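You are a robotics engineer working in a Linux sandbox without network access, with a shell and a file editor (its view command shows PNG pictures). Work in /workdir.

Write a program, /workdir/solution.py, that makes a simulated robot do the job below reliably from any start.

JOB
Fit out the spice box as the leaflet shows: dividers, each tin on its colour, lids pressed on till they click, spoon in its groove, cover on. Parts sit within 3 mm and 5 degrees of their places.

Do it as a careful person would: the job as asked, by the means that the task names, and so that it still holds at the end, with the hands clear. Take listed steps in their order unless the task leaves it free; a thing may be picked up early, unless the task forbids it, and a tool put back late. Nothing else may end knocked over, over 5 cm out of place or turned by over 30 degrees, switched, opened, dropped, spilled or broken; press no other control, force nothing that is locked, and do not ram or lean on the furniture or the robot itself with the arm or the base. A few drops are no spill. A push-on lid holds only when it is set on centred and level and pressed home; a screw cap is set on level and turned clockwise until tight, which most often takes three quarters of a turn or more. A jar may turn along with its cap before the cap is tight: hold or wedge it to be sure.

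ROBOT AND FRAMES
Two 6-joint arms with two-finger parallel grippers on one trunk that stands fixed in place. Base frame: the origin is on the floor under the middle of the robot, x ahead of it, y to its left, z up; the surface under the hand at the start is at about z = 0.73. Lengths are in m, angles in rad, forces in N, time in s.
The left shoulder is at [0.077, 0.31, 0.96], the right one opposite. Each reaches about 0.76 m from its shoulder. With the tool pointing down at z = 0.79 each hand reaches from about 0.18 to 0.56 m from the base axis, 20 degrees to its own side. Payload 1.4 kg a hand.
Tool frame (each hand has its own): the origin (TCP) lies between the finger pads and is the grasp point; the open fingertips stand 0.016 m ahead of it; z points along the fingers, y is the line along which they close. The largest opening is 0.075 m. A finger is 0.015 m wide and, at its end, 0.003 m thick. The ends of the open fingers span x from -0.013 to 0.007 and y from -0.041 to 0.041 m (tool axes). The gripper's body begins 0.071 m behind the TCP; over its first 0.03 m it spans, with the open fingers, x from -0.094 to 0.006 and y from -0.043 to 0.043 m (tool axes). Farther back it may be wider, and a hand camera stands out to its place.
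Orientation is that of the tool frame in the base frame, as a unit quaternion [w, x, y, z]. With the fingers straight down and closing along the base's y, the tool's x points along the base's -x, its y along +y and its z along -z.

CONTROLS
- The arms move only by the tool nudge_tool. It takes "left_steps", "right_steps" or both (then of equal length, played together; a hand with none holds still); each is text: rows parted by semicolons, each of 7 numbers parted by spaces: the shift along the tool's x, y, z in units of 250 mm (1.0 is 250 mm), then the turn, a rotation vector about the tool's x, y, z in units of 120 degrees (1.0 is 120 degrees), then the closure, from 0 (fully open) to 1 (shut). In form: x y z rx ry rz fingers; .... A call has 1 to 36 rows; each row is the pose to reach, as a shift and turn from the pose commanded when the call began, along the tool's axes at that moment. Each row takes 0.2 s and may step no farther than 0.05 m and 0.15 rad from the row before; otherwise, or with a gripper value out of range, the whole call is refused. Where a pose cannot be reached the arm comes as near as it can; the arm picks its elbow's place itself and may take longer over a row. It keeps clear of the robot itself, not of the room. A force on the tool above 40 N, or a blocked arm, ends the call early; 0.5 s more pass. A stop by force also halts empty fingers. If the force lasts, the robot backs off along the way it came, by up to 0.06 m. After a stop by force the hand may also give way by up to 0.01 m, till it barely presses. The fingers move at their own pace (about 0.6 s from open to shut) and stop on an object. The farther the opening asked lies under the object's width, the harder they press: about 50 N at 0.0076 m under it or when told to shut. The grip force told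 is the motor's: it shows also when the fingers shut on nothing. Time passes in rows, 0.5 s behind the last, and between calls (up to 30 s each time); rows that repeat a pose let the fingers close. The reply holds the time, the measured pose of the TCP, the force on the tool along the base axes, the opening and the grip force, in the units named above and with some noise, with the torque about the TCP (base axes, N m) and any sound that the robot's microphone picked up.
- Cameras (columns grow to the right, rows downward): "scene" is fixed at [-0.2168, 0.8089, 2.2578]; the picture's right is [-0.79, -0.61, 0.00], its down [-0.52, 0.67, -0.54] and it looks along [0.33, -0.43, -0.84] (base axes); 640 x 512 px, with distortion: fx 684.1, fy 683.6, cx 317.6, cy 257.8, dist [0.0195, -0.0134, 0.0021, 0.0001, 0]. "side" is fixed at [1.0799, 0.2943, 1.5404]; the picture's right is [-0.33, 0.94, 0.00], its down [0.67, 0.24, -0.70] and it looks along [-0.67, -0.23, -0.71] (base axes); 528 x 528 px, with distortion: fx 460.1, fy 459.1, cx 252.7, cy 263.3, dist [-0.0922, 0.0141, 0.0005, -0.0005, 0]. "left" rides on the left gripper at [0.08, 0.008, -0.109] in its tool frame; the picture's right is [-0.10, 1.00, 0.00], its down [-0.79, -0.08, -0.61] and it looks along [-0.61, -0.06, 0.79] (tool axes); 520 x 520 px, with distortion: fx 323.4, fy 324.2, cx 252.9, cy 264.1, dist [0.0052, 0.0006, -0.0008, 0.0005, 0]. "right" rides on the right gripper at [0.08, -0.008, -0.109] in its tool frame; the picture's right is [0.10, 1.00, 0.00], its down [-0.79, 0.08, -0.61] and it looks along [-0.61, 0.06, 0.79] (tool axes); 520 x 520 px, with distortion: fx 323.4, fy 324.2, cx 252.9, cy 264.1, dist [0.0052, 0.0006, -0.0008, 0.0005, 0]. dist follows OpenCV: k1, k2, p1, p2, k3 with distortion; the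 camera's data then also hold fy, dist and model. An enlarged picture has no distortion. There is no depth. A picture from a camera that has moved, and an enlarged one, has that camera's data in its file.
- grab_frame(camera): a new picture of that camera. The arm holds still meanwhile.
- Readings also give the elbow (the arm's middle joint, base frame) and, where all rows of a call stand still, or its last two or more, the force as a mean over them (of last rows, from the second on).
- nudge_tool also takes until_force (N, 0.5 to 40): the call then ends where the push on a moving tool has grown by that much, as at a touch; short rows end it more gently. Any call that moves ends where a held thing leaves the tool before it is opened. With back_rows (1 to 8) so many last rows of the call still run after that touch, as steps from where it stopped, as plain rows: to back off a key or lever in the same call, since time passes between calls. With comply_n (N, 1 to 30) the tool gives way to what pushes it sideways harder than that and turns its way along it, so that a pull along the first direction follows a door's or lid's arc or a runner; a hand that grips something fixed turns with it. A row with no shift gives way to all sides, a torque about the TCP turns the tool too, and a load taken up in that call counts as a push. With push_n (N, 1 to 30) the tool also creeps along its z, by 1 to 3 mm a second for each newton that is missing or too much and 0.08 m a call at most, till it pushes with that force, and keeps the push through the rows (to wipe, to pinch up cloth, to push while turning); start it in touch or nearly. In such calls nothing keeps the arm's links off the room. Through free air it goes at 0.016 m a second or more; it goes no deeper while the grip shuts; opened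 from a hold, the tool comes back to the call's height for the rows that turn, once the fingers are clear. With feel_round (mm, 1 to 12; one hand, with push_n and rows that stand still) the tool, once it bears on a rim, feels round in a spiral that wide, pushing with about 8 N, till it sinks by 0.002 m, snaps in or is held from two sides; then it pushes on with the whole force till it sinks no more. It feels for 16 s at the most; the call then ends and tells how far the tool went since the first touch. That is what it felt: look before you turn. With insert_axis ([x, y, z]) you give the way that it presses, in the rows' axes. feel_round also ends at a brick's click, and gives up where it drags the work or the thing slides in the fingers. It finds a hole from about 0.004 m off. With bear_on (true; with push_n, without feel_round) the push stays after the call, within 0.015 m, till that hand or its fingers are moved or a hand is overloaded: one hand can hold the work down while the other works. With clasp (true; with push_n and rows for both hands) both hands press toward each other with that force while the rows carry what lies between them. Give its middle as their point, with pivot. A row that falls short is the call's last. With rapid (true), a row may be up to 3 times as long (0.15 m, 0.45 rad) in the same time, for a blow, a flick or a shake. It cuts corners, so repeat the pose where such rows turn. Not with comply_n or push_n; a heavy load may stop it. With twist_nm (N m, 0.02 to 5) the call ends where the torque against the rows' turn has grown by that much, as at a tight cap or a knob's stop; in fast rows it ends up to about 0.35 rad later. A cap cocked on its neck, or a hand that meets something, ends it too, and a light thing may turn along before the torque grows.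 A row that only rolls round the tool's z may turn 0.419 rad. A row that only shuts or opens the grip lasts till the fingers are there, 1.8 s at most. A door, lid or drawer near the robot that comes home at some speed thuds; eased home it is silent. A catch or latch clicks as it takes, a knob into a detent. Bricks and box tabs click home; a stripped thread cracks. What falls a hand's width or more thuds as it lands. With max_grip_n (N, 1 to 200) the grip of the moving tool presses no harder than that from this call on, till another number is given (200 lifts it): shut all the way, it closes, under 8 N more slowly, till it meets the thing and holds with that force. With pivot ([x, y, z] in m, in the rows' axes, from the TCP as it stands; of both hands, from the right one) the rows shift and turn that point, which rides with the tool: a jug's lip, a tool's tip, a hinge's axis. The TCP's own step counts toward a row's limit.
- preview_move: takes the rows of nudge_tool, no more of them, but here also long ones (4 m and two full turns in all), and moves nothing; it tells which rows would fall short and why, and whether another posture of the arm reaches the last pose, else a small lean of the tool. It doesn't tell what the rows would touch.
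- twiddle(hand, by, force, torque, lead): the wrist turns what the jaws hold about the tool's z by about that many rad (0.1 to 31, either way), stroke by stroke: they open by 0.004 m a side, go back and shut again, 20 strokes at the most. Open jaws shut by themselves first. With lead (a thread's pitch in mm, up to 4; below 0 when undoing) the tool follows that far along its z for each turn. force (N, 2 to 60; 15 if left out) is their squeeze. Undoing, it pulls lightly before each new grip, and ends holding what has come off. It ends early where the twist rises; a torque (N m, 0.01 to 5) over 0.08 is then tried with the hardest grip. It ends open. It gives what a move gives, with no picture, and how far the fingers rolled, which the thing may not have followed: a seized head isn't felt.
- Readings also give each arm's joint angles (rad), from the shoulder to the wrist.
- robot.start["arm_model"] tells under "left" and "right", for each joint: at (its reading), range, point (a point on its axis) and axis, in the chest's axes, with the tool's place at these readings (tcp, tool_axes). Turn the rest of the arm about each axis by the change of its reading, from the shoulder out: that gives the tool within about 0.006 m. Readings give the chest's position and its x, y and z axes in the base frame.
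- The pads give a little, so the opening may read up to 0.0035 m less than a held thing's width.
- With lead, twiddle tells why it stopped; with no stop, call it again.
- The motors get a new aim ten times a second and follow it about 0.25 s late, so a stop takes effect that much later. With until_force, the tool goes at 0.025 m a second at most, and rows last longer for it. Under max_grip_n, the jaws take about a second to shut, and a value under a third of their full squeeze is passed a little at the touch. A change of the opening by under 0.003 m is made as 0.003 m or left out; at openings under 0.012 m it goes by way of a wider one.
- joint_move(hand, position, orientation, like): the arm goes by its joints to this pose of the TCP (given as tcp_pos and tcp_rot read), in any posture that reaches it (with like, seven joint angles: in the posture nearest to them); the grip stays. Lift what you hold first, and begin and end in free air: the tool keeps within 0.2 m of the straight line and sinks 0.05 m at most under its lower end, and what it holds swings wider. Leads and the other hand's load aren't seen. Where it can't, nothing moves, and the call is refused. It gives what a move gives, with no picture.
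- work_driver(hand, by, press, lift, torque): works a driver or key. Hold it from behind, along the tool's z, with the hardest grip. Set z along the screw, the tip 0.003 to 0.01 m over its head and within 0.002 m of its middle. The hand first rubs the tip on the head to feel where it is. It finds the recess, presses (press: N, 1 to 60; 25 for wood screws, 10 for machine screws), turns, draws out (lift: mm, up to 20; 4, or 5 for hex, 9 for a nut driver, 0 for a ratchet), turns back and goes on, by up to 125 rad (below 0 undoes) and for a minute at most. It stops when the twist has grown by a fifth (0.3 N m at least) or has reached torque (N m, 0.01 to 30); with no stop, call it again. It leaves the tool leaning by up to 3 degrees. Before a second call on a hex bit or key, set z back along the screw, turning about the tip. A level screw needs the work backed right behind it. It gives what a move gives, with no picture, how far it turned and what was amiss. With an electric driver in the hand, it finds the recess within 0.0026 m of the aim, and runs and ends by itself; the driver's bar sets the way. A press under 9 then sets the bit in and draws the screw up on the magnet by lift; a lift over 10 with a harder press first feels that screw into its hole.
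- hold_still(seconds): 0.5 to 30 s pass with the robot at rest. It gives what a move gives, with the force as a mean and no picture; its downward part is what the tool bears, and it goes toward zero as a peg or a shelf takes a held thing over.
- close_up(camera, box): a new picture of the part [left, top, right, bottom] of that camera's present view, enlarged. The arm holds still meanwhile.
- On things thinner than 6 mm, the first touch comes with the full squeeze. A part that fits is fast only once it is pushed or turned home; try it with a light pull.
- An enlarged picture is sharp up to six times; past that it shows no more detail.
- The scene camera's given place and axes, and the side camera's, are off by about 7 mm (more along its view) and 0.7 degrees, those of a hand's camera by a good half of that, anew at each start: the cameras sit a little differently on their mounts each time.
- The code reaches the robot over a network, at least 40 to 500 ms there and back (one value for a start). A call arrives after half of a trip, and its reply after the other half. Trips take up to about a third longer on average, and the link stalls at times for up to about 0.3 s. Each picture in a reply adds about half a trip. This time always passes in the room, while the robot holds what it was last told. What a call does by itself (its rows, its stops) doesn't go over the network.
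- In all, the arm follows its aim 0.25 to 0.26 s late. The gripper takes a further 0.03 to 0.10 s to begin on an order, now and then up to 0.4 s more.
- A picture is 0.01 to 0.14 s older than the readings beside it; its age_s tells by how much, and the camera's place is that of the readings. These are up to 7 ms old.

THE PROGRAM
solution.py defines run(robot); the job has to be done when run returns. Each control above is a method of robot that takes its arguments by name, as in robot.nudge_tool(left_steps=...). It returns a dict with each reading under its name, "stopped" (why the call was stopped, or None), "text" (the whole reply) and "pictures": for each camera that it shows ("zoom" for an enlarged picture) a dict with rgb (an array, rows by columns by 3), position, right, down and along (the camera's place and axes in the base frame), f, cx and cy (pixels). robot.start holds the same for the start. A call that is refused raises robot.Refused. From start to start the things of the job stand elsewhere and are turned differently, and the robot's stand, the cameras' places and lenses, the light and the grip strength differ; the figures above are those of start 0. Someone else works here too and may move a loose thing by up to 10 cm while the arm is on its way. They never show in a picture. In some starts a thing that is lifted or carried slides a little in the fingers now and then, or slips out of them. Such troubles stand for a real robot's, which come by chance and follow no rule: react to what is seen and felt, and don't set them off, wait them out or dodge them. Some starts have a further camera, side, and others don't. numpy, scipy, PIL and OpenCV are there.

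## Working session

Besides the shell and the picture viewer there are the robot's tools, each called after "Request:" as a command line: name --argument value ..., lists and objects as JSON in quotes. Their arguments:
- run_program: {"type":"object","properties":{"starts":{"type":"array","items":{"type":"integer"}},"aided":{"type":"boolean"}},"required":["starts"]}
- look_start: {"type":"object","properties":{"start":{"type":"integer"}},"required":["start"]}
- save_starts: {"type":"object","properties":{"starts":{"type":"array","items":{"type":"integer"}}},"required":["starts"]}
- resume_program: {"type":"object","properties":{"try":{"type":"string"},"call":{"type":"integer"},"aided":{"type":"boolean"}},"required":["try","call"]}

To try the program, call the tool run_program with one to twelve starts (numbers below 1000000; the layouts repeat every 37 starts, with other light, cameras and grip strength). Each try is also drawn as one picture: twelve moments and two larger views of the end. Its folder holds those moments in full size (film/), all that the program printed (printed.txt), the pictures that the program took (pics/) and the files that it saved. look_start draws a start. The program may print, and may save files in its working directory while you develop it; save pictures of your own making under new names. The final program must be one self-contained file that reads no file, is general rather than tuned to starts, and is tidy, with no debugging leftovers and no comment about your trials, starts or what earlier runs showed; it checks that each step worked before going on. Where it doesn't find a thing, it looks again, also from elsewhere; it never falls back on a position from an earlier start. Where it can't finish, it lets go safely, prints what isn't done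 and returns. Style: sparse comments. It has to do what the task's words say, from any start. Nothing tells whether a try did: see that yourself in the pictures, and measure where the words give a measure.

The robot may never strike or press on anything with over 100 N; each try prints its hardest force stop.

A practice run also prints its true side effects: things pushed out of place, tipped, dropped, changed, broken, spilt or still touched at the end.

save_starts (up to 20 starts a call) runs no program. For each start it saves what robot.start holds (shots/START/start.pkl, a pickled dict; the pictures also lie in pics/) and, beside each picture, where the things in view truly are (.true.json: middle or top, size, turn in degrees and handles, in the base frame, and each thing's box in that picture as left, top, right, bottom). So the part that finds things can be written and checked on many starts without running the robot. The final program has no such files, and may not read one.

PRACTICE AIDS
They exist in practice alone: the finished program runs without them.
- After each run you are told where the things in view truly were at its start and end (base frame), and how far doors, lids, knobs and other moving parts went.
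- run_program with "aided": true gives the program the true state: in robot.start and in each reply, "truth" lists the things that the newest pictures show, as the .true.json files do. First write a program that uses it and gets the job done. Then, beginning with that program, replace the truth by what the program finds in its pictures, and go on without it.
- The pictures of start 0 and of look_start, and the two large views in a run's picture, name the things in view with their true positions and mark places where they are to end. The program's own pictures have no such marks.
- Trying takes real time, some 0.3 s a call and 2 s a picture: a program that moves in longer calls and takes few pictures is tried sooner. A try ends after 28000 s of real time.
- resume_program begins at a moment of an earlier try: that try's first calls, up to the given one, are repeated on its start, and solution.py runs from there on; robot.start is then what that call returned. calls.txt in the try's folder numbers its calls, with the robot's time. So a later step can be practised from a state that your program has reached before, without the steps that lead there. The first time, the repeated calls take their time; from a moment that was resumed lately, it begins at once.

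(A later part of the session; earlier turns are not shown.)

```bash
cd /workdir && cp final.py solution.py; for d in runs/067*; do echo "== $d"; grep -h -E "DROP|find|TROUBLE| seen| one| grip" $d/notes.txt | cut -c1-70 | tr '\n' ';' | cut -c1-1500; echo; done
```

```text
== runs/067_start1
 seen 0.92/272 -0.1 0.2 -0.1 -0.0 0.0 -0.2 z 7.9 c 43; seen 0.76/224 -0.4 1.0 -0.0 -0.0 0.0 0.0 z 7.9 c 45; grip 0.0044 51.9;DROP long divider 4 c 48;TROUBLE the left hand has lost its hold c 49; find long divider 0 2 0.00 0.00 False c 54; find long divider 1 4 0.00 0.00 False c 58; find long divider 2 6 0.00 0.00 False c 62; find long divider 3 8 0.00 0.00 False c 66; find long divider 4 10 0.00 0.00 False c 70; find long divider 5 12 0.00 0.00 False c 75; find long divider 6 14 0.00 0.00 False c 79; find long divider 7 16 0.00 0.00 False c 83; find long divider 8 18 0.00 0.00 False c 87;TROUBLE the long divider was not found c 87;

== runs/067_start12
 seen 0.71/209 -0.1 0.1 -0.2 -0.0 0.0 -0.1 z 7.1 c 43; seen 0.49/132 -0.5 -0.7 0.1 0.0 0.0 -0.0 z 7.2 c 45; grip 0.0043 57.5;DROP long divider 11 c 49;TROUBLE the left hand has lost its hold c 50; find long divider 0 2 0.00 0.00 False c 55; find long divider 1 4 0.00 0.00 False c 59; find long divider 2 6 0.00 0.00 False c 63; find long divider 3 8 0.00 0.00 False c 67; find long divider 4 10 0.00 0.00 False c 71; find long divider 5 12 0.00 0.00 False c 76; find long divider 6 14 0.00 0.00 False c 80; find long divider 7 16 0.00 0.00 False c 84; find long divider 8 18 0.00 0.00 False c 88;TROUBLE the long divider was not found c 88;

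== runs/067_start19
 seen 0.84/248 -0.1 0.1 -0.1 -0.0 0.0 -0.1 z 7.4 c 43; seen 0.63/187 -1.0 1.0 0.0 -0.0 0.0 -0.0 z 7.4 c 45; grip 0.0043 53.1;DROP long divider 4 c 48;TROUBLE the left hand has lost its hold c 49; find long divider 0 2 0.00 0.00 False c 54; find long divider 1 4 0.00 0.00 False c 58; find long divider 2 6 0.00 0.00 False c 62; find long divider 3 8 0.00 0.00 False c 66; find long divider 4 10 0.00 0.43 True c 70;TROUBLE the long divider is out of reach c 70; find long divider 0 2 0.00 0.42 True c 74; one 0.40/81 2.6 -7.9 0.0 -0.1 3.4 -1.3; seen 0.32/128 5.7 -7.5 -12.9 1.1 -10.9 -0.9 z 2.7 c 78; seen 0.33/102 -2.1 0.5 -0.1 -0.0 -0.0 0.1 z 2.1 c 80; grip 0.0 41.2;TROUBLE the long divider is not where it was c 84; find long divider 0 2 0.00 0.00 False c 89; find long divider 1 4 0.00 0.00 False c 93; find long divider 2 6 0.00 0.42 True c 97;TROUBLE the long divider is out of reach c 97; find long divider 0 2 0.00 0.40 True c 101;TROUBLE the long divider is out of reach c 101; find long divider 0 2 0.00 0.41 True c 105;TROUBLE the long divider is out of reach c 105; find long divider 0 2 0.00 0.44 True c 109;TROUBLE the long divider is out of reach c 109;

== runs/067_start28
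 seen 0.78/231 -0.1 0.1 -0.1 -0.0 0.0 -0.1 z 7.4 c 43; seen 0.72/202 -0.4 0.1 -0.4 -0.0 0.0 -0.1 z 7.0 c 45; grip 0.0044 55.3;DROP long divider 4 c 48;TROUBLE the left hand has lost its hold c 49; find long divider 0 2 0.00 0.73 True c 54; one 0.73/216 -1.5 0.4 -0.0 0.3 0.3 0.0; seen 0.75/701 -1.4 -0.4 -0.5 -0.3 0.0 0.1 z 15.9 c 60; seen 0.63/178 0.9 1.1 0.1 -0.0 0.0 -0.1 z 16.0 c 62; grip 0.0044 55.6; seen 0.82/150 -0.1 0.0 -0.1 -0.0 -0.0 -0.1 z 7.0 c 94; seen 0.79/146 -0.7 0.9 0.4 -0.0 0.0 -0.0 z 7.4 c 96; grip 0.0044 55.2;DROP short divider 5 c 102;TROUBLE the left hand has lost its hold c 103; find short divider 0 2 0.00 0.00 False c 109; find short divider 1 4 0.00 0.00 False c 113; find short divider 2 6 0.00 0.56 True c 117;TROUBLE the short divider is out of reach c 117; find short divider 0 2 0.00 0.00 False c 121; find short divider 1 4 0.00 0.54 True c 125;TROUBLE the short divider is out of reach c 125; find short divider 0 2 0.00 0.43 True c 129;TROUBLE the short divider is out of reach c 129; find short divider 0 2 0.00 0.43 True c 133;TROUBLE the short divider is out of reach c 133; find short divider 0 2 0.00 0.44 True c 137;TROUBLE the short divider is out of reach c 137; find short divider 0 2 0.00 0.44 True c 141;TROUBLE the short divider is out of reach c 141;

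== runs/067_start32
 seen 0.88/265 -0.2 0.1 -0.3 -0.0 0.0 -0.1 z 7.0 c 43; seen 0.66/205 -0.5 0.8 0.3 -0.0 0.0 0.1 z 7.3 c 45; grip 0.0043 54.9;DROP long divider 5 c 48;TROUBLE the left hand has lost its hold c 49; find long divider 0 2 0.00 0.00 False c 54; find long divider 1 4 0.00 0.00 False c 58; find long divider 2 6 0.00 0.00 False c 62; find long divider 3 8 0.00 0.00 False c 66; find long divider 4 10 0.00 0.00 False c 70; find long divider 5 12 0.00 0.00 False c 75; find long divider 6 14 0.00 0.00 False c 79; find long divider 7 16 0.00 0.00 False c 83; find long divider 8 18 0.00 0.00 False c 87;TROUBLE the long divider was not found c 87;

== runs/067_start4
 seen 0.86/255 -0.2 0.1 -0.3 -0.0 0.0 -0.1 z 7.1 c 43; seen 0.59/170 0.4 0.0 -0.4 -0.0 -0.0 0.0 z 6.7 c 45; grip 0.0043 57.4;DROP long divider 2 c 49;TROUBLE the left hand has lost its hold c 50; find long divider 0 2 0.00 0.58 True c 55; one 0.75/221 2.0 -1.0 0.3 -0.8 -0.7 0.1; seen 0.75/701 1.4 -0.3 0.7 0.1 -0.4 0.0 z 7.7 c 61; seen 0.65/184 -1.1 -0.3 -0.8 0.0 0.0 0.1 z 7.0 c 63; grip 0.0043 56.5; seen 0.89/148 -0.1 0.0 0.0 0.0 0.0 -0.0 z 7.9 c 89; seen 0.81/156 -1.0 0.0 -0.2 -0.0 -0.0 0.1 z 7.7 c 91; grip 0.0043 57.1;DROP short divider 6 c 94;TROUBLE the left hand has lost its hold c 95; find short divider 0 2 0.00 0.00 False c 101; find short divider 1 4 0.00 0.00 False c 105; find short divider 2 6 0.00 0.00 False c 109; find short divider 3 8 0.00 0.00 False c 113; find short divider 4 10 0.00 0.00 False c 117; find short divider 5 12 0.00 0.00 False c 122; find short divider 6 14 0.00 0.00 False c 126; find short divider 7 16 0.00 0.00 False c 130; find short divider 8 18 0.00 0.00 False c 134;TROUBLE the short divider was not found c 134;
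```

```bash
cd /workdir && ls && cmp solution.py final.py; cmp solution.py tmp/final_v3.py; wc -l solution.py; diff -r src src_v10 | head -300
```

```text
__pycache__
aims.py
build.py
ck
ck_old
dev0.py
dev1.py
devkit.py
drops.py
dry.py
dv.py
final.py
lg.py
off.py
pics
pipeline.py
py
runs
shots
solution.py
src
src_v1
src_v10
src_v2
src_v3
src_v4
src_v5
src_v6
src_v7
src_v8
src_v9
start0
tmp
2627 solution.py
Binary files src/__pycache__/hunt.cpython-313.pyc and src_v10/__pycache__/hunt.cpython-313.pyc differ
Binary files src/__pycache__/job.cpython-313.pyc and src_v10/__pycache__/job.cpython-313.pyc differ
Binary files src/__pycache__/things.cpython-313.pyc and src_v10/__pycache__/things.cpython-313.pyc differ
Binary files src/__pycache__/tones.cpython-313.pyc and src_v10/__pycache__/tones.cpython-313.pyc differ
diff -r src/hunt.py src_v10/hunt.py
33,45d32
< def divider_skin(half):
<     top, along = 0.0258, patch(0.004 - half, half - 0.004, 0, 0, half / 7)
< 
<     def sides(material, xs, zs, weight):
<         P = np.array(list(itertools.product(xs, (0.0024, -0.0024), zs)))
<         return material, P, np.sign(P * [0, 1, 0]), weight
<     return Skin((0, 0, top), 1.7, *(level("edge", along + [0, y], top, 0.17) for y in (0.0024, -0.0024)),
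<                 level("wood", along, top, 0.15), sides("wood", along[:, 0], (0.008, 0.018), 0.15),
<                 sides("edge", along[:, 0], (0,), 0.1), sides("not edge", along[:, 0], (0.007, 0.019), 0.06),
<                 *(sides("edge", (x,), (0.005, 0.013, 0.021), 0.05) for x in (half, -half)),
<                 *(level("edge", np.array([[x, 0]]), top, 0.05) for x in (half, -half)))
< 
< 
57,63d43
< def edginess(view):
<     logs = np.log(cv2.GaussianBlur(view.img, (0, 0), 0.7) + 10)
<     slope = np.linalg.norm(np.gradient(logs, axis=(0, 1)), axis=(0, 3))
<     ridge = np.maximum(slope - 0.6 * cv2.blur(slope, (7, 7)), 0)
<     return cv2.GaussianBlur(ridge ** 2 / (ridge ** 2 + 0.025 ** 2), (0, 0), 0.7)
< 
< 
73,74c53
<             maps = {m: edginess(view) if m == "edge" else likeness(view, m, slice(None)).reshape(view.h, view.w)
<                     for m in skin.materials}
---
>             maps = {m: likeness(view, m, slice(None)).reshape(view.h, view.w) for m in skin.materials}
116,119c95
<         return self.refine(*(np.concatenate(c) for c in zip(*found)), 0.2, count)
< 
<     def refine(self, hearts, R, turn, count):
<         """The best distinct poses that random steps lead to from these."""
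---
>         hearts, R = (np.concatenate(c) for c in zip(*found))
123c99
<             turned = np.repeat(R, 50, 0) @ self.turns(turn * spread)
---
>             turned = np.repeat(R, 50, 0) @ self.turns(0.2 * spread)
132,162d107
< 
< 
< class PlankHunt(Hunt):
<     """The search for a divider, which has the table's colour and shows by its long edges."""
< 
<     def scores(self, hearts, R):
<         total = 0.0
<         for material, P, N, weight in self.skin.groups:
<             P = hearts[:, None] + (P - self.skin.heart) @ R.transpose(0, 2, 1)
<             like, seen = self.look(material, P, N @ R.transpose(0, 2, 1))
<             total = total + weight * seen * (like - (0.45 if material == "edge" else 0.8))
<             total = total - 10 * np.maximum(TABLE - 0.003 - P[..., 2].min(1), 0)
<         return 0.3 + 2 * total - 0.1 * np.abs(R[:, 2, 1])
< 
<     def along_edges(self, half, centre, count=8):
<         """The likeliest poses near this point that have a top edge on a straight edge in one of the views."""
<         found = [(np.zeros((0, 3)), np.zeros((0, 3, 3)))]
<         for view, _ in self.maps:
<             lines = cv2.createLineSegmentDetector(scale=1, quant=1).detect(cv2.cvtColor(view.rgb, cv2.COLOR_RGB2GRAY))[0]
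<             lines = np.reshape([] if lines is None else lines, (-1, 2, 2))
<             for z in TABLE + np.arange(0.005, 0.07, 0.003):
<                 a, b = view.on_plane(lines[view.clear(lines.mean(1))], z).transpose(1, 0, 2)
<                 middle, length = (a + b) / 2, np.linalg.norm(b - a, axis=1, keepdims=True)
<                 ok = (length[:, 0] > 0.025) & (np.linalg.norm((middle - centre)[:, :2], axis=1) < 0.17)
<                 for side, roll, slide in itertools.product((1, -1), (0, 0.7, np.pi / 2), (-1, -0.5, 0, 0.5, 1)):
<                     x = side * (b - a)[ok] / length[ok]
<                     R = np.stack([x, np.cross(UP, x), 0 * x + UP], 2) @ rot([roll, 0, 0])
<                     found.append((middle[ok] + x * slide * (half - length[ok] / 2) - 0.0024 * R[:, :, 1], R))
<         hearts, R = (np.concatenate(c) for c in zip(*found))
<         best = np.argsort(-self.scores(hearts, R))[:120]
<         return self.refine(hearts[best], R[best], np.array([0.15, 0.04, 0.02]), count) if len(best) else []
diff -r src/job.py src_v10/job.py
294c294
<         if thing.kind == "divider" and not (thing.astray and within > 0.01):
---
>         if thing.kind == "divider":
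300c300
<             fit = Fit([view, *views], thing.shape, thing.stand(fit.T), [0.01, 0.01, 0.01, 0.2, 0.2, 0.1],
---
>             fit = Fit([view, *views], thing.shape, upright(fit.T, True), [0.01, 0.01, 0.01, 0.2, 0.2, 0.1],
340,341c340
<         unsure = trip.thing.kind == "spoon" or trip.thing.kind == "divider" and trip.thing.astray
<         views = self.side_views(arm, over) if unsure and not trip.inside else []
---
>         views = self.side_views(arm, over) if trip.thing.kind == "spoon" and not trip.inside else []
diff -r src/things.py src_v10/things.py
39,40c39
<         keeps = self.astray and self.kind != "spoon" and (self.kind != "divider" or T[2, 2] < 0.97)
<         return T if keeps else upright(T, self.kind == "spoon" or self.astray)
---
>         return T if self.astray and self.kind in ("tin", "lid", "cover") else upright(T, self.kind == "spoon")
71,74c70,72
<         self.dividers = [Thing("divider", divider_shape(0.09, (-0.03, 0.03)), None, 0.09, 2, flat(0, 0), "long divider",
<                                divider_skin(0.09))]
<         self.dividers += [Thing("divider", divider_shape(0.06), None, 0.06, 2, flat(x, 0, 0, np.pi / 2), "short divider",
<                                 divider_skin(0.06)) for x in (0.03, -0.03)]
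---
>         self.dividers = [Thing("divider", divider_shape(0.09, (-0.03, 0.03)), None, 0.09, 2, flat(0, 0), "long divider")]
>         self.dividers += [Thing("divider", divider_shape(0.06), None, 0.06, 2, flat(x, 0, 0, np.pi / 2), "short divider")
>                           for x in (0.03, -0.03)]
208,218d205
<     def straighten(self, views, centre):
<         """Set views right by the large things, and then by the one that stands nearest to this point."""
<         marks = [t for t in (self.box, self.rack, self.cover) if t.T is not None]
<         near = min(marks, key=lambda t: np.linalg.norm(t.T[:2, 3] - centre[:2]) + (t is self.cover))
<         whole = Group([(t.outline(t.T), inv(near.T) @ t.T) for t in marks])
<         for view, (shape, within) in itertools.product(views, ((whole, 0.022), (near.outline(near.T), 0.008))):
<             fit = Fit([view], shape, near.T, [0.01, 0.01, 0.005, 0.01, 0.01, 0.02], (), [within, within, 0, 0, 0, 0.04])
<             self.tried0 = getattr(self, "tried0", "") + " %.2f/%d" % (fit.support, fit.count)  #dev
<             if fit.count > 150 and fit.support > 0.4:
<                 view.T = near.T @ inv(fit.T) @ view.T
< 
224,233c211,219
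<         if thing.kind == "divider":
<             alike = [apply(t.T, t.shape.rows[:, 0]) for t in others if t.kind == "divider"]
<             return found + PlankHunt(thing.skin, views, alike).along_edges(thing.radius, centre)
<         places = lattice(np.r_[centre[:2] - 0.15, TABLE + 0.005], np.r_[centre[:2] + 0.15, TABLE + 0.135], 0.008)
<         alike = [apply(t.T, t.shape.rows[:, 0]) for t in others if t.kind in ("tin", "lid")]
<         if thing.kind == "tin":
<             found.append((0.7, self.box.T @ thing.seat))
<             alike.append(apply(self.box.T @ thing.seat, np.insert(disc(0.023, 0.004), 2, 0, 1)))
<         hunted = Hunt(thing.skin, views, alike).seek(places[self.distance(places, others) > 0.001])
<         return found + (self.cover_guesses([T for _, T in hunted], views) if thing is self.cover else hunted)
---
>         if thing.skin:
>             places = lattice(np.r_[centre[:2] - 0.15, TABLE + 0.005], np.r_[centre[:2] + 0.15, TABLE + 0.135], 0.008)
>             alike = [apply(t.T, t.shape.rows[:, 0]) for t in others if t.kind in ("tin", "lid")]
>             if thing.kind == "tin":
>                 found.append((0.7, self.box.T @ thing.seat))
>                 alike.append(apply(self.box.T @ thing.seat, np.insert(disc(0.023, 0.004), 2, 0, 1)))
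>             hunted = Hunt(thing.skin, views, alike).seek(places[self.distance(places, others) > 0.001])
>             found += self.cover_guesses([T for _, T in hunted], views) if thing is self.cover else hunted
>         return found
250,251d235
<         if thing.kind == "divider":
<             self.straighten(views, centre)
270c254
<         if sure < (0.22 if thing.kind == "tin" else 0.4):
---
>         if sure < (0.22 if thing.kind in ("tin", "divider") else 0.4):
273c257
<         thing.astray = T[2, 2] < np.cos(0.08) or T[2, 3] > TABLE + 0.006 or thing.kind == "divider"
---
>         thing.astray = T[2, 2] < np.cos(0.08) or T[2, 3] > TABLE + 0.006 or not thing.skin
diff -r src/tones.py src_v10/tones.py
6d5
<     "wood": (0.17, -0.3, -0.2, 0.07, 0.1, 0.8),
```

```bash
cd /workdir && cat src/things.py
```

```text
from hunt import *  #dev

RESTING = [0.02, 0.02, 0.002, 0.004, 0.004, 0.3]
FALLEN = [0.01, 0.01, 0.01, 0.15, 0.15, 0.15]


def turns(count, period=2 * np.pi):
    return np.arange(count) * period / count


# For each kind of thing that is not round: the turns at which to seek its pattern, and the poses that look alike in it.
SWEEPS = {"box": (turns(60), [np.eye(4)]),
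          "rack": (turns(24, np.pi), [flat(0, y, 0, yaw) for y in (0, 0.034, -0.034) for yaw in turns(2)]),
          "spoon": (turns(90), [flat(0, 0, 0, yaw) for yaw in turns(2)]),
          "cover": (turns(24, np.pi), [flat(0, 0, 0, yaw) for yaw in turns(2, np.pi)])}
INSET = {"box": 0.02, "rack": 0.02, "cover": 0.02, "spoon": 0.0025}


class Thing:
    """Something on the table, with its pose T while that is known, and its seat in the box if it has one.

    It is astray while it lies tipped or on top of something.
    """

    def __init__(self, kind, shape, pattern=None, radius=0.024, symmetry=24, seat=None, name=None, skin=None):
        self.kind, self.name, self.shape, self.pattern, self.skin = kind, name or kind, shape, pattern, skin
        self.radius, self.symmetry, self.seat = radius, turns(symmetry), seat
        self.T = self.last = self.home = self.tin = None
        self.done = self.fast = self.astray = False
        self.tries, self.faults, self.riders = 0, 0, {}

    def put(self, T):
        self.T = T
        for rider, seat in self.riders.items():
            rider.put(None if T is None else T @ seat)

    def stand(self, T):
        """T without the tilt that the thing would not keep in a grip."""
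        keeps = self.astray and self.kind != "spoon" and (self.kind != "divider" or T[2, 2] < 0.97)
        return T if keeps else upright(T, self.kind == "spoon" or self.astray)

    def carry(self, rider, T):
        self.riders[rider] = inv(self.T) @ T
        rider.put(T)

    def load(self):
        """This thing and all that it carries."""
        return [self] + [t for rider in self.riders for t in rider.load()]

    def turned_round(self, T):
        """The pose with the ends of a tin swapped, and its label where it was."""
        return T @ frame([0, 0, 0.0385], rot([np.pi, 0, 0]))

    def outline(self, T):
        """The shape to fit at the pose T."""
        if self.kind == "tin" and T[2, 2] < 0.9:
            return tin_shape(self.colour, True)

        def parts(thing, T):
            return [(thing.shape, T)] + [p for rider, seat in thing.riders.items() for p in parts(rider, T @ seat)]
        return Group(parts(self, np.eye(4)))


class World:
    """The things, where they stand, and the room that they leave."""

    def __init__(self):
        self.box = Thing("box", box_shape(), FRAME_PATTERN, 0.1, 1)
        self.rack = Thing("rack", rack_shape(), RACK_PATTERN, 0.055, 1)
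        self.leaflet = Thing("leaflet", leaflet_shape(), LEAFLET_PATTERN, 0.2, 1)
        self.dividers = [Thing("divider", divider_shape(0.09, (-0.03, 0.03)), None, 0.09, 2, flat(0, 0), "long divider",
                               divider_skin(0.09))]
        self.dividers += [Thing("divider", divider_shape(0.06), None, 0.06, 2, flat(x, 0, 0, np.pi / 2), "short divider",
                                divider_skin(0.06)) for x in (0.03, -0.03)]
        self.tins = [Thing("tin", tin_shape(colour), tin_pattern(colour), seat=flat(*at), name=f"{colour} tin",
                           skin=tin_skin(colour))
                     for colour, at in SPOTS.items()]
        for tin, colour in zip(self.tins, SPOTS):
            tin.colour = colour
        self.lids = [Thing("lid", lid_shape(), LID_PATTERN, skin=LID_SKIN) for _ in SPOTS]
        self.spoon = Thing("spoon", spoon_shape(), SPOON_PATTERN, 0.054, 1, flat(0, -0.079, 0.02), skin=SPOON_SKIN)
        self.cover = Thing("cover", cover_shape(), COVER_PATTERN, 0.13, 2, flat(0, -0.0182, 0.02), skin=COVER_SKIN)
        self.rack.riders = {d: flat(0, y, 0.006) for d, y in zip(self.dividers, (0.034, 0, -0.034))}
        self.parts = [*self.dividers, *self.tins, *self.lids, self.spoon, self.cover]
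        self.things = [self.box, self.leaflet, self.rack, *self.parts]
        self.edge, self.mishaps = AREA[2], []

    def todo(self):
        return [t for t in self.parts if not t.done]

    def filled(self):
        """The world as it will be with the lidded tins in the box."""
        later = copy.copy(self)
        later.things = [self.box, self.leaflet, self.cover, *map(copy.copy, self.tins)]
        for tin in later.things[3:]:
            tin.T = self.box.T @ tin.seat @ flat(0, 0, 0.016)
        return later

    def take(self, thing):
        for t in self.things:
            t.riders.pop(thing, None)
        thing.put(None)
        thing.astray = False

    def lose(self, thing):
        if thing.T is not None:
            thing.last = thing.T
        self.take(thing)

    def stow(self, thing, T):
        """Note that a thing stands at T in the box; a lid that is fast has taken its tin along."""
        if thing.fast:
            self.box.carry(thing.tin, T @ flat(0, 0, -NECK))
        (thing.tin or self.box).carry(thing, T)

    def offset(self, thing):
        return inv(self.box.T @ thing.seat) @ thing.T

    def placed(self, thing):
        """Whether a thing stands near enough to its seat; the slots centre a divider that is down in them."""
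        X = self.offset(thing)
        turned = len(thing.symmetry) < 3 and abs(wrap(yaw_of(X), 2 * np.pi / len(thing.symmetry))) > 0.065
        near = 0.004 if thing.kind == "divider" else min(0.0019 + 0.0001 * thing.tries, 0.0025)
        return not turned and np.hypot(*X[:2, 3]) < near

    def misgiving(self, T):
        """What speaks against a pose of the tool that is like one at which something went wrong."""
        cost = 0.0
        for bad in self.mishaps:
            X = inv(bad) @ T
            tips = (np.sum(X[:3, 3] ** 2) + 0.02 ** 2 * (1 - X[1, 1] ** 2)) / 0.013 ** 2
            cost += 0.5 * np.exp(-tips) * (1 + np.exp(-(3 - np.trace(X[:3, :3])) / 0.2 ** 2))
        return cost

    def others(self, *these):
        return [t for t in self.things if t.T is not None and t not in these]

    def scene(self, *without):
        return [(t.shape, t.T) for t in self.others(self.leaflet, *without)]

    def around(self, thing, T):
        """Shapes and poses of what may hide a thing at T."""
        return [(t.shape, t.T) for t in self.others(self.leaflet, thing.tin, *thing.load())
                if np.linalg.norm(t.T[:2, 3] - T[:2, 3]) < t.radius + thing.radius + 0.1]

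    def distance(self, P, things):
        gap = np.full(len(P), 1.0)
        for t in things:
            near = np.linalg.norm(P[:, :2] - t.T[:2, 3], axis=1) < 1.5 * t.radius + 0.09
            if near.any():
                gap[near] = np.minimum(gap[near], t.shape.distance(apply(inv(t.T), P[near])))
        return gap

    def clearance(self, P, room, *ignored):
        """The least gap between points, less the room that each wants, and anything around."""
        fixed = np.minimum(P[:, 1] - self.edge + 0.01, P[:, 2] - TABLE + 0.006)
        return float(np.min(np.minimum(fixed, self.distance(P, self.others(*ignored))) - room))

    def headroom(self, T):
        """The gap between a hand at T, with what it may hold, and the leaflet or the wall."""
        P = apply(T, np.vstack([hand_points(0.075)[0][::3], lattice((-0.025,) * 3, (0.025, 0.025, 0.04), 0.03)]))
        leaflet = [] if self.leaflet.T is None else [self.leaflet]
        return float(min(self.distance(P, leaflet).min(), P[:, 1].min() - self.edge))

    def best_views(self, thing, T, views, count):
        def worth(view):
            P = apply(T, thing.shape.rows[::4, 0])
            seen = view.clear(view.project(P)) & (apply(inv(view.T), P)[:, 2] > 0.03)
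            return seen.mean() ** 2 * unit(view.T[:3, 3] - T[:3, 3])[2] / np.linalg.norm(view.T[:3, 3] - T[:3, 3])
        return [v for v in sorted(views, key=worth, reverse=True)[:count] if worth(v) > 0.05]

    def fit(self, thing, T, view, within=0.012, turn=0.08):
        """Fit a thing that stands on the table to one view."""
        sigma = np.array(FALLEN if thing.astray else RESTING)
        if len(thing.symmetry) > 2:
            sigma[5], turn = 0.001, 0
        if thing is self.spoon and within > 0.015:
            sigma[2:5] = 0.005, 0.1, 0.15
        search = [within, within, within / 2 * thing.astray, 0, 0, turn]
        return Fit([view], thing.outline(T), T, sigma, self.around(thing, T), search)

    def locate(self, thing, plan):
        """Find a thing in the plan's views; returns how sure that is, or 0 where it is not found."""
        solid = self.others(thing, self.spoon, *self.dividers)

        def taken(xy):
            P = np.column_stack([xy, np.full(len(xy), TABLE + 0.005)])
            return (self.distance(P, solid) < INSET.get(thing.kind, 0.012)) | (xy[:, 1] < self.edge - 0.01)

        yaws, doubts = SWEEPS.get(thing.kind, ([0.0], [np.eye(4)]))
        sure, places = 0.0, plan.seek(thing.pattern, yaws, 9, taken=taken)
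        for k, (score, x, y, yaw) in enumerate(places):
            if score < max(0.42, 0.75 * places[0][0]) or k > 2 and sure > 0.4:
                break
            for doubt in doubts:
                T = flat(x, y, TABLE + FLOOR * (thing is self.box), yaw) @ doubt
                fits = [self.fit(thing, T, view, 0.018, 0.12) for view in self.best_views(thing, T, plan.views, 2)]
                fits = [f for f in fits if f.count > 12 and self.distance(f.T[None, :3, 3] + 0.005 * UP, solid) > 0]
                if fits and score * np.mean([f.support for f in fits]) > sure:
                    sure, best = score * np.mean([f.support for f in fits]), max(fits, key=lambda f: f.support * f.count ** 0.5)
        thing.sure = sure  #dev
        if sure < 0.2:
            return 0.0
        again = self.fit(thing, thing.stand(best.T), best.traces[0].view, 0.018, 0.04)
        thing.put(thing.stand(max(best, again, key=lambda f: f.support).T))
        return sure

    def straighten(self, views, centre):
        """Set views right by the large things, and then by the one that stands nearest to this point."""
        marks = [t for t in (self.box, self.rack, self.cover) if t.T is not None]
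        near = min(marks, key=lambda t: np.linalg.norm(t.T[:2, 3] - centre[:2]) + (t is self.cover))
        whole = Group([(t.outline(t.T), inv(near.T) @ t.T) for t in marks])
        for view, (shape, within) in itertools.product(views, ((whole, 0.022), (near.outline(near.T), 0.008))):
            fit = Fit([view], shape, near.T, [0.01, 0.01, 0.005, 0.01, 0.01, 0.02], (), [within, within, 0, 0, 0, 0.04])
            self.tried0 = getattr(self, "tried0", "") + " %.2f/%d" % (fit.support, fit.count)  #dev
            if fit.count > 150 and fit.support > 0.4:
                view.T = near.T @ inv(fit.T) @ view.T

    def guesses(self, thing, views, centre):
        """Poses near this point in which a thing may have come to rest, each with a score."""
        others, found = self.others(thing, thing.fast and thing.tin), [] if thing.T is None else [(0.7, thing.T)]
        if thing.last is not None and thing.last[2, 3] < TABLE + 0.06:
            found += [(0.7, thing.last), (0.7, flat(*thing.last[:2, 3], TABLE + FLOOR, yaw_of(thing.last)))]
        if thing.kind == "divider":
            alike = [apply(t.T, t.shape.rows[:, 0]) for t in others if t.kind == "divider"]
            return found + PlankHunt(thing.skin, views, alike).along_edges(thing.radius, centre)
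        places = lattice(np.r_[centre[:2] - 0.15, TABLE + 0.005], np.r_[centre[:2] + 0.15, TABLE + 0.135], 0.008)
        alike = [apply(t.T, t.shape.rows[:, 0]) for t in others if t.kind in ("tin", "lid")]
        if thing.kind == "tin":
            found.append((0.7, self.box.T @ thing.seat))
            alike.append(apply(self.box.T @ thing.seat, np.insert(disc(0.023, 0.004), 2, 0, 1)))
        hunted = Hunt(thing.skin, views, alike).seek(places[self.distance(places, others) > 0.001])
        return found + (self.cover_guesses([T for _, T in hunted], views) if thing is self.cover else hunted)

    def cover_guesses(self, poses, views):
        """The likeliest poses of the cover that have its knob where one of these has it."""
        knob, fits = frame(COVER_SKIN.heart), []
        stages = ([0, 0, 0, 0.3, 0.3, 0.3], (0.008, 0.006)), ([0.008, 0.008, 0.015, 0, 0, 0], (0.005, 0.003, 0.002))
        for T, view, yaw in itertools.product(poses, views, turns(6, np.pi)):
            T = flat(*apply(T, COVER_SKIN.heart), yaw) @ inv(knob)
            for search, reach in stages:
                fit = Fit([view], self.cover.shape, T, [0.02] * 3 + [0.3] * 3, (), search, reach, about=knob)
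                T = fit.T
            fits.append(fit)
        return [(0.8, fit.T) for fit in sorted(fits, key=lambda f: -f.count * f.support)[:3]]

    def hunt(self, thing, views, centre):
        """Find a thing that may have fallen near this point; returns how sure that is, or 0 where it is not found."""
        others, thing.astray = self.others(thing, thing.fast and thing.tin), True
        if thing.kind == "divider":
            self.straighten(views, centre)
        sigma = np.r_[FALLEN[:5], FALLEN[5] if len(thing.symmetry) < 3 else 0.001]

        def tried(score, T):
            scene, shape = self.around(thing, T), thing.outline(T)
            for search in ([0.004, 0.004, 0.006, 0.1, 0.1, 0], [0.002, 0.002, 0.002, 0.05, 0.05, 0]):
                T = Fit(views, shape, T, sigma, scene, search, (0.004, 0.003, 0.002)).T
            fits = [Fit([view], shape, T, sigma / 5, scene) for view in views]
            P = apply(T, thing.shape.rows[:, 0])
            gaps = np.minimum(self.distance(P, others), P[:, 2] - TABLE)
            rests = P[:, 2].min() > TABLE - 0.009 and gaps.min() < 0.016 and self.distance(P.mean(0)[None], others) > -0.004
            worth = score * sum(f.count for f in fits) / (sum(f.sought for f in fits) + 20) * bool(rests)
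            self.tried.append((score, worth, gaps.min(), T, fits))  #dev
            return worth, score, T

        found = [tried(*guess) for guess in self.guesses(thing, views, centre)]
        sure, score, T = max(found, key=lambda f: f[0], default=(0, 0, None))
        if sure and thing.kind == "tin" and T[2, 2] < 0.5:
            sure, score, T = max((sure, score, T), tried(score, thing.turned_round(T)), key=lambda f: f[0])
        if sure < (0.22 if thing.kind == "tin" else 0.4):
            thing.astray = False
            return 0.0
        thing.astray = T[2, 2] < np.cos(0.08) or T[2, 3] > TABLE + 0.006 or thing.kind == "divider"
        thing.put(T if thing.astray else flat(*T[:2, 3], TABLE, yaw_of(T)))
        return sure

    def review(self, thing, views):
        """Place anew what a thing may have struck as it fell."""
        for t in self.others(thing, self.box, self.leaflet, *self.box.load(), *self.dividers):
            if np.linalg.norm(t.T[:2, 3] - thing.T[:2, 3]) < 0.1 + t.radius + thing.radius:
                fits = [self.fit(t, t.T, view, 0.018) for view in self.best_views(t, t.T, views, 2)]
                fit = max(fits, key=lambda f: f.count, default=None)
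                if fit and fit.count > 30 and fit.support > 0.55:
                    t.put(t.stand(fit.T))

    def find_room(self, views):
        """Find the leaflet, and the table's right edge, just behind which stands the wall."""
        plan = Plan(views, (*AREA[:1], 0.95, -0.7, 0.6), 0.008, 0.25)
        _, x, y, yaw = plan.seek(LEAFLET_PATTERN, np.linspace(-0.6, 0.6, 31))[0]
        self.leaflet.put(flat(x, y, TABLE, yaw))
        rows = (plan.xy[:, 0, 0] > 0.3) & (plan.xy[:, 0, 0] < 0.7)
        wood = np.percentile(plan.layer("table", 0.0)[rows], 70, axis=0) > 0.5
        self.edge = plan.xy[0, np.argmax(wood), 1]
```

```bash
cd /workdir && sed -n 1,330p src/job.py
```

```text
from calib import *  #dev
from grasps import *  #dev
from plan0 import *  #dev
from devkit import mm, note, snap  #dev

SAFE = TABLE + 0.17
RELAY = 1.2
RIM = 0.007
# The upward force that the motors' friction shows when the hand has come down through free air.
FRICTION = 2.5
# How far over its seat a thing that is down may seem to be.
SEATED = {"divider": 0.002, "tin": 0.004, "lid": 0.0025, "spoon": 0.0045}
FINE = (0.002, 0.0012, 0.0008)
# How far the box may be from where a picture should have it: the spread, and the range to search.
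ELSEWHERE = [0.01, 0.01, 0.004, 0.012, 0.012, 0.05], [0.01, 0.01, 0, 0, 0, 0.05]
NUDGED = [0.004, 0.004, 0.0004, 0.003, 0.003, 0.03], [0.006, 0.006, 0, 0, 0, 0.04]
ASKEW = [0.01, 0.01, 0.01, 0.01, 0.01, 0.02], [0.012, 0.012, 0, 0, 0, 0.02]
STEADY = [0.001, 0.001, 0.0015, 0.003, 0.003, 0.003], [0.003, 0.003, 0.003, 0, 0, 0]
# The same for a thing in the pinch, from where it last lay there.
FIRM = {"divider": ([0.0004, 0.0003, 0.0004, 0.004, 0.03, 0.003], [0.001, 0, 0.001, 0, 0.06, 0]),
        "spoon": ([0.001, 0.0003, 0.001, 0.2, 0.06, 0.003], [0.003, 0, 0.0018, 0, 0.08, 0])}
SWIVELLED = [0.0004, 0.0003, 0.0004, 0.004, 0.1, 0.003], [0, 0, 0, 0, 0.25, 0]
LOOSE = [0.004, 0.0006, 0.004, 0.006, 0.06, 0.005], [0.003, 0, 0.0048, 0, 0.08, 0]
ROLLED = [0.004, 0.0006, 0.002, 0.2, 0.06, 0.005], [0.008, 0, 0.003, 0, 0.08, 0]


def aloft(T):
    """T, moved up to the safe height and out from the robot's plate."""
    return frame(np.maximum(T[:3, 3], [0.25, -1, SAFE]), T[:3, :3])


def seated(X, gap=0.0055):
    """Whether the cover, at this pose from its seat, is down over the box's lip all round."""
    return apply(X, np.insert(oblong(-0.099, 0.099, -0.088, 0.088), 2, 0, 1))[:, 2].max() < gap


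class Job:
    def __init__(self, robot):
        self.link = Link(robot)
        self.arms = [Arm(self.link, name) for name in ("left", "right")]
        self.world = World()
        self.clutter = self.trip = None
        self.stirred = False
        for thing in self.world.parts:
            thing.grasps = grasps_for(thing)

    def other(self, arm):
        return self.arms[arm is self.arms[0]]

    # Looking round

    def survey(self):
        """Look over the table with both hands, learn the arms' errors from the box, and find the things."""
        world, views, sightings = self.world, [], []

        def look(arm):
            view = arm.look()
            views.append(view)
            fit = sight_box(view)
            if fit:
                sightings.append((view, inv(view.T) @ fit.T, fit.info))
            return view

        def adjust():
            if not sightings:
                raise Trouble("the box was not found")
            view, seen, _ = max(sightings, key=lambda s: s[2][2, 2])
            T = view.T @ seen
            world.box.put(calibrate(self.arms, sightings, flat(*T[:2, 3], TABLE + FLOOR, yaw_of(T)))[0])
            for view in views:
                view.arm.place(view)

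        def tour(arm, poses):
            seen = []
            for T in poses:
                try:
                    arm.move(T, rest=3)
                    seen.append(look(arm))
                except Trouble:
                    arm.slide(UP * 0.02)
                    arm.sync()
            return seen

        for arm in self.arms:
            find_mount(arm, [look(arm)])
        with contextlib.suppress(Trouble):
            self.arms[1].move(park_pose(self.arms[1]))
        for arm in self.arms:
            arm.closure = 1.0
            tour(arm, [survey_pose(arm, *pose) for pose in SURVEY[arm.name]])
            adjust()
            arm.closure = 0.0
            find_mount(arm, tour(arm, calibration_poses(arm, world.box.T[:3, 3], 4)))
            self.park(arm)
        adjust()
        world.find_room(views)
        plan = Plan(views)
        for thing in [world.cover, world.rack, *sorted(world.tins, key=lambda t: t.colour == "black"),
                      *world.lids, world.spoon]:
            world.locate(thing, plan)
        note("survey", [f"{t.name[:3]}{t.sure * 100:.0f}" for t in world.things if hasattr(t, "sure")])  #dev
        self.clutter = plan.clutter()
        for thing in world.others():
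            if thing.kind in ("tin", "lid"):
                self.clutter = self.clutter[np.linalg.norm(self.clutter - thing.T[:2, 3], axis=1) > 0.047]

    def find(self, thing):
        """Look for a thing anew: first round where it was last, then all over the table."""
        world, views = self.world, []
        centres = SEARCH if thing.last is None else [thing.last[:2, 3], *SEARCH]
        for k, centre in enumerate(np.insert(centres, 2, TABLE + (0.06 if thing is world.cover else 0.015), 1)):
            arm = self.nearest_arm(centre)
            arm.closure, arm.skew, pair = 1.0, np.eye(4), []
            self.park(self.other(arm))
            for T in lookouts(world, arm, centre):
                self.travel(arm, T)
                pair.append(arm.look())
            views += pair
            near = k == 0 and thing.last is not None
            area = np.repeat(centre[:2], 2) + [-0.14, 0.14, -0.14, 0.14] if near else AREA
            sure = world.locate(thing, Plan(views, area)) if pair and thing.pattern else 0
            world.tried, first = [], sure  #dev
            if pair and thing in world.parts and (near or sure < 0.4):
                sure = world.hunt(thing, pair, centre) or sure * (sure > 0.3)
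                self.hunted(thing, pair, centre)  #dev
            note(" find", thing.name, k, len(views), "%.2f %.2f" % (first, sure), thing.astray, "c", self.link.robot.count())  #dev
            if sure:
                return world.review(thing, pair)
            thing.put(None)
        thing.tries += 8
        raise Trouble(f"the {thing.name} was not found")

    def hunted(self, thing, views, centre):  #dev
        import pickle  #dev
        for score, worth, gap, T, fits in self.world.tried: note("   guess %.2f %.2f gap %.0f" % (score, worth, gap * 1e3), (T[:3, 3] - UP * TABLE) * 1e3, "tilt %.0f" % np.degrees(np.arccos(T[2, 2])), *["%.2f/%d" % (f.support, f.count) for f in fits])  #dev
        if self.world.tried: snap(self, max(self.world.tried, key=lambda t: t[1])[4])  #dev
        pickle.dump((self.link.robot.count(), self.world.things.index(thing), centre, thing.last, [(v.T, v.tool, v.opening, v.blocked.astype(bool)) for v in views], [t.T for t in self.world.things]), open("hunt.pkl", "ab"))  #dev

    # Moving about

    def park(self, arm):
        """Take an arm out of the way; what it holds stays upright."""
        arm.skew, T = np.eye(4), park_pose(arm)
        if arm.holding:
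            now = arm.true(arm.aim)
            turn = np.arctan2(*(T[:2, 3] - arm.chain.base)[::-1]) - np.arctan2(*(now[:2, 3] - arm.chain.base)[::-1])
            T = arm.nearest(frame(T[:3, 3] + [0.03, 0, -0.05], rot(UP * turn) @ now[:3, :3]))
        if np.linalg.norm(arm.true(arm.aim)[:3, 3] - T[:3, 3]) > 0.02:
            self.travel(arm, T)

    def watch(self, trip):
        """Have the idle arm look at the box from its own side."""
        arm = self.other(trip.arm)
        eyes, picky = WATCH[arm.name], trip.thing.kind == "divider"
        eye = min(eyes, key=lambda eye: eyes[eye] + (blindness(self.world, arm, trip, eye) if picky else 0))
        if picky: note("  watch", list(eyes).index(eye), trip.why); trip.why = ""  #dev
        T = watch_pose(arm, eye, trip.box.T[:3, 3])
        if np.linalg.norm(untwist(inv(arm.true(arm.aim)) @ T)) > 0.08:
            arm.closure, arm.skew = 0.0, np.eye(4)
            self.travel(arm, T)

    def travel(self, arm, T):
        """To T by way of the safe height, round the leaflet."""
        start = arm.true(arm.aim)
        path = arm.route(start, T)
        if np.linalg.norm(T[:2, 3] - start[:2, 3]) > 0.04 or np.linalg.norm(untwist(inv(start) @ T)[3:]) > 0.3:
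            A, B = (arm.nearest(aloft(P)) for P in (start, T))
            level = arm.route(A, B)
            for pull in (0.0, 0.04, 0.08, 0.12, 0.16):
                bow = np.sin(np.pi * np.arange(1, len(level)) / len(level)) ** 0.5
                path = [arm.nearest(aloft(flat(-pull * b, 0) @ P)) for b, P in zip(bow, level[:-1])] + [B]
                if min(self.world.headroom(P) for P in path) > min(0.015, *map(self.world.headroom, (A, B))) - 0.002:
                    break
            path = arm.route(start, A) + path + arm.route(B, T)
        arm.follow(path + [T] * 2)
        arm.sync()
        if np.linalg.norm(arm.pose()[:3, 3] - T[:3, 3]) > 0.025:
            raise Trouble(f"the {arm.name} arm does not get to its place")

    # Planning

    def efforts(self, thing, T, tight, before=(None, None)):
        return [efforts(self.world, arm, thing, thing.grasps, T, tight, b) for arm, b in zip(self.arms, before)]

    def cheapest(self, thing, picks, places, care=1.0):
        return min((Trip(arm, thing, thing.grasps, a, b, care) for arm, a, b in zip(self.arms, picks, places)),
                   key=lambda t: t.cost)

    def nearest_arm(self, point):
        return min((arm for arm in self.arms if not arm.holding), key=lambda a: np.linalg.norm(a.chain.base - point[:2]))

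    def plan(self, thing, errand=None):
        """The next trip: to the thing's seat or its errand, or to a spot on the table from where that is easier."""
        world, box = self.world, self.world.box
        inside = thing.kind != "cover" and np.linalg.norm(world.offset(thing)[:3, 3]) < 0.009
        aside = np.clip(world.offset(thing)[1, 3], -0.0025, 0.0025) if inside and thing is world.spoon else 0
        picks = self.efforts(thing, thing.T @ flat(0, -aside), inside)
        places = self.efforts(thing, box.T @ thing.seat, True)
        if errand:
            places = [[best_stroke(world, arm, errand, g.T)[:2] if g in RAKES else (np.inf, None) for g in thing.grasps]
                      for arm in self.arms]
        trip = self.cheapest(thing, picks, picks if inside else places)
        if thing.astray and thing.kind in ("tin", "lid") and thing.T[2, 2] < 0.9 and not thing.fast:
            righting = self.righting(thing)
            if righting.cost + RELAY < trip.cost:
                return righting
        trip.final, trip.inside, trip.errand, total = True, inside, errand, trip.cost
        if total > RELAY + 0.2 and thing.kind != "divider" and not (inside or thing.fast):
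            for spot in self.spots(thing):
                rest = RELAY + self.cheapest(thing, self.efforts(thing, spot, False, places), places).cost
                if rest < total:
                    first = self.cheapest(thing, picks, self.efforts(thing, spot, True, picks), 0.4)
                    if first.cost + rest < total:
                        trip, total = first, first.cost + rest
        far = not np.isfinite(total) or trip.grasp.lean > 0.6 and thing.faults > 2
        if thing.kind == "lid" and far and not (inside or thing.astray or world.spoon.done) and thing.T[0, 3] > 0.45:
            if world.spoon.T is None:
                self.find(world.spoon)
            with contextlib.suppress(Trouble):
                return self.plan(world.spoon, thing)
        if not np.isfinite(trip.cost):
            world.lose(world.rack if thing in world.rack.riders else thing)
            raise Trouble(f"the {thing.name} is out of reach")
        turn = yaw_of(inv(box.T @ thing.seat) @ trip.target)
        if len(thing.symmetry) < 3:
            turn = min(thing.symmetry, key=lambda yaw: abs(wrap(yaw - turn)))
        trip.box, trip.seat = box, thing.seat @ flat(0, 0, 0, turn)
        return trip

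    def early_trip(self):
        """The trip that fetches a lid from behind the box while the hand still fits over the box, if one is needed."""
        world, filled = self.world, self.world.filled()
        for lid in world.lids:
            if lid.T is None and lid.last is not None and lid.faults < 4:
                self.find(lid)
            if lid.T is not None and lid.T[0, 3] > world.box.T[0, 3] and lid.faults < 4:
                picks = self.efforts(lid, lid.T, False)
                later = [efforts(filled, arm, lid, lid.grasps, lid.T, False) for arm in self.arms]
                if self.cheapest(lid, picks, picks).cost + 10 < self.cheapest(lid, later, later).cost:
                    trips = [self.cheapest(lid, picks, self.efforts(lid, spot, True, picks)) for spot in self.spots(lid)]
                    trip = min(trips, key=lambda trip: trip.cost, default=None)
                    if trip and np.isfinite(trip.cost):
                        return trip
        return None

    def righting(self, thing):
        """The trip that stands a toppled thing up again on the table."""
        grasps, trips = righting_grasps(thing), []
        for arm in self.arms:
            picks = efforts(self.world, arm, thing, grasps, thing.T, False)
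            trips += [Trip(arm, thing, grasps, picks, efforts(self.world, arm, thing, grasps, spot, True, picks))
                      for spot in self.spots(thing) or [flat(*thing.T[:2, 3], TABLE)]]
        return min(trips, key=lambda trip: trip.cost)

    def spots(self, thing):
        """Free places on the table where a thing can be put down, handy for both arms."""
        world = self.world
        xy = lattice((0.2, -0.25), (0.55, 0.45), 0.01)
        xy = xy[cKDTree(self.clutter).query(xy)[0] > thing.radius + 0.01]
        gap = world.distance(np.column_stack([xy, np.full(len(xy), TABLE + 0.004)]), world.others(thing))
        xy, chosen = xy[gap > thing.radius + 0.02], []
        for wish in ((0.33, 0.02), (0.38, -0.06), (0.33, 0.12), (0.42, 0.0)) if len(xy) else ():
            p = xy[np.argmin(np.linalg.norm(xy - wish, axis=1))]
            if all(np.linalg.norm(p - c) > 0.02 for c in chosen):
                chosen.append(p)
        return [flat(*p, TABLE, yaw) for p in chosen for yaw in (turns(6) if len(thing.symmetry) < 3 else [0])]

    def pair_lids(self):
        """Give each tin the lid that is easiest to bring to it."""
        world = self.world
        seats = [tin.seat @ flat(0, 0, NECK) for tin in world.tins]
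        places = [self.efforts(world.lids[0], world.box.T @ seat, True) for seat in seats]
        costs = np.zeros((len(seats), len(seats)))
        for i, lid in enumerate(world.lids):
            if lid.T is not None:
                picks = self.efforts(lid, lid.T, False)
                costs[i] = [min(self.cheapest(lid, picks, p).cost, 4) for p in places]
        for lid, k in zip(world.lids, linear_sum_assignment(costs)[1]):
            lid.tin, lid.seat, lid.name = world.tins[k], seats[k], f"lid of the {world.tins[k].name}"
        world.parts[9:15] = sorted(world.lids, key=lambda lid: 1 if lid.T is None else lid.T[0, 3])

    # Taking and leaving

    def sight(self, trip, within, views=()):
        """Place anew the thing that the hand is about to take; returns the tool's pose for the grasp."""
        world, thing = self.world, trip.thing
        view, turn = trip.arm.look(), inv(thing.stand(thing.T)) @ trip.source
        if thing in world.rack.riders and within > 0.01:
            fit = world.fit(world.rack, world.rack.T, view, 0.02)
            note(" rack %.2f/%d" % (fit.support, fit.count), mm(untwist(inv(world.rack.T) @ fit.T)))  #dev
            if fit.support < 0.5:
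                raise Missing(world.rack)
            world.rack.put(fit.T)
        if thing.kind == "divider" and not (thing.astray and within > 0.01):
            fit = Fit([view], thing.shape, thing.T, [0.002, 0.001, 0.0005, 0.003, 0.002, 0.005],
                      world.around(thing, thing.T), [0.003, 0.002, 0, 0, 0, 0], (0.002, 0.001))
        elif views:
            fit = world.fit(thing, thing.T, view, 0.018)
            note(" one %.2f/%d" % (fit.support, fit.count), mm(untwist(inv(thing.T) @ fit.T)))  #dev
            fit = Fit([view, *views], thing.shape, thing.stand(fit.T), [0.01, 0.01, 0.01, 0.2, 0.2, 0.1],
                      world.around(thing, thing.T), [0.01, 0, 0.013, 0, 0.27, 0])
        else:
            fit = world.fit(thing, thing.T, view, within)
        note(" seen %.2f/%d" % (fit.support, fit.count), mm(untwist(inv(thing.T) @ fit.T)), "z %.1f" % ((fit.T[2, 3] - TABLE) * 1e3), "c", self.link.robot.count())  #dev
        snap(self, [fit])  #dev
        if fit.support > (0.3 if thing.kind == "divider" else 0.4):
            thing.put(fit.T)
        elif within > 0.01 or fit.sought > 25:
            raise Missing(world.rack if thing in world.rack.riders else thing)
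        trip.source = thing.stand(thing.T) @ turn
        return trip.source @ trip.grasp.T

    def side_views(self, arm, T):
        """Pictures from both sides of the tool's pose T, which tell how high a thing lies."""
        views = []
        for side in (0.05, -0.05):
            P = raised(T @ flat(0, side), 0.03)
            points, room = hand_points(0.02)
            if arm.reaches(P) and self.world.clearance(apply(P, points), room) > 0.01:
                self.travel(arm, P) if not views else arm.move(P, 0.02, 3)
                views.append(arm.look())
        return views

    def opening(self, trip, T):
        """The opening that leaves the fingers the most room, both to the thing and to what stands around."""
        def room(opening):
            P, margin = hand_points(round(opening, 4))
            outside = self.world.clearance(apply(T, P), margin, trip.thing) + 0.0015
            return min(outside, (opening - trip.grasp.width) / 2) + 0.05 * opening
        return max(np.linspace(trip.grasp.wide, trip.grasp.loose, 4), key=room)
```

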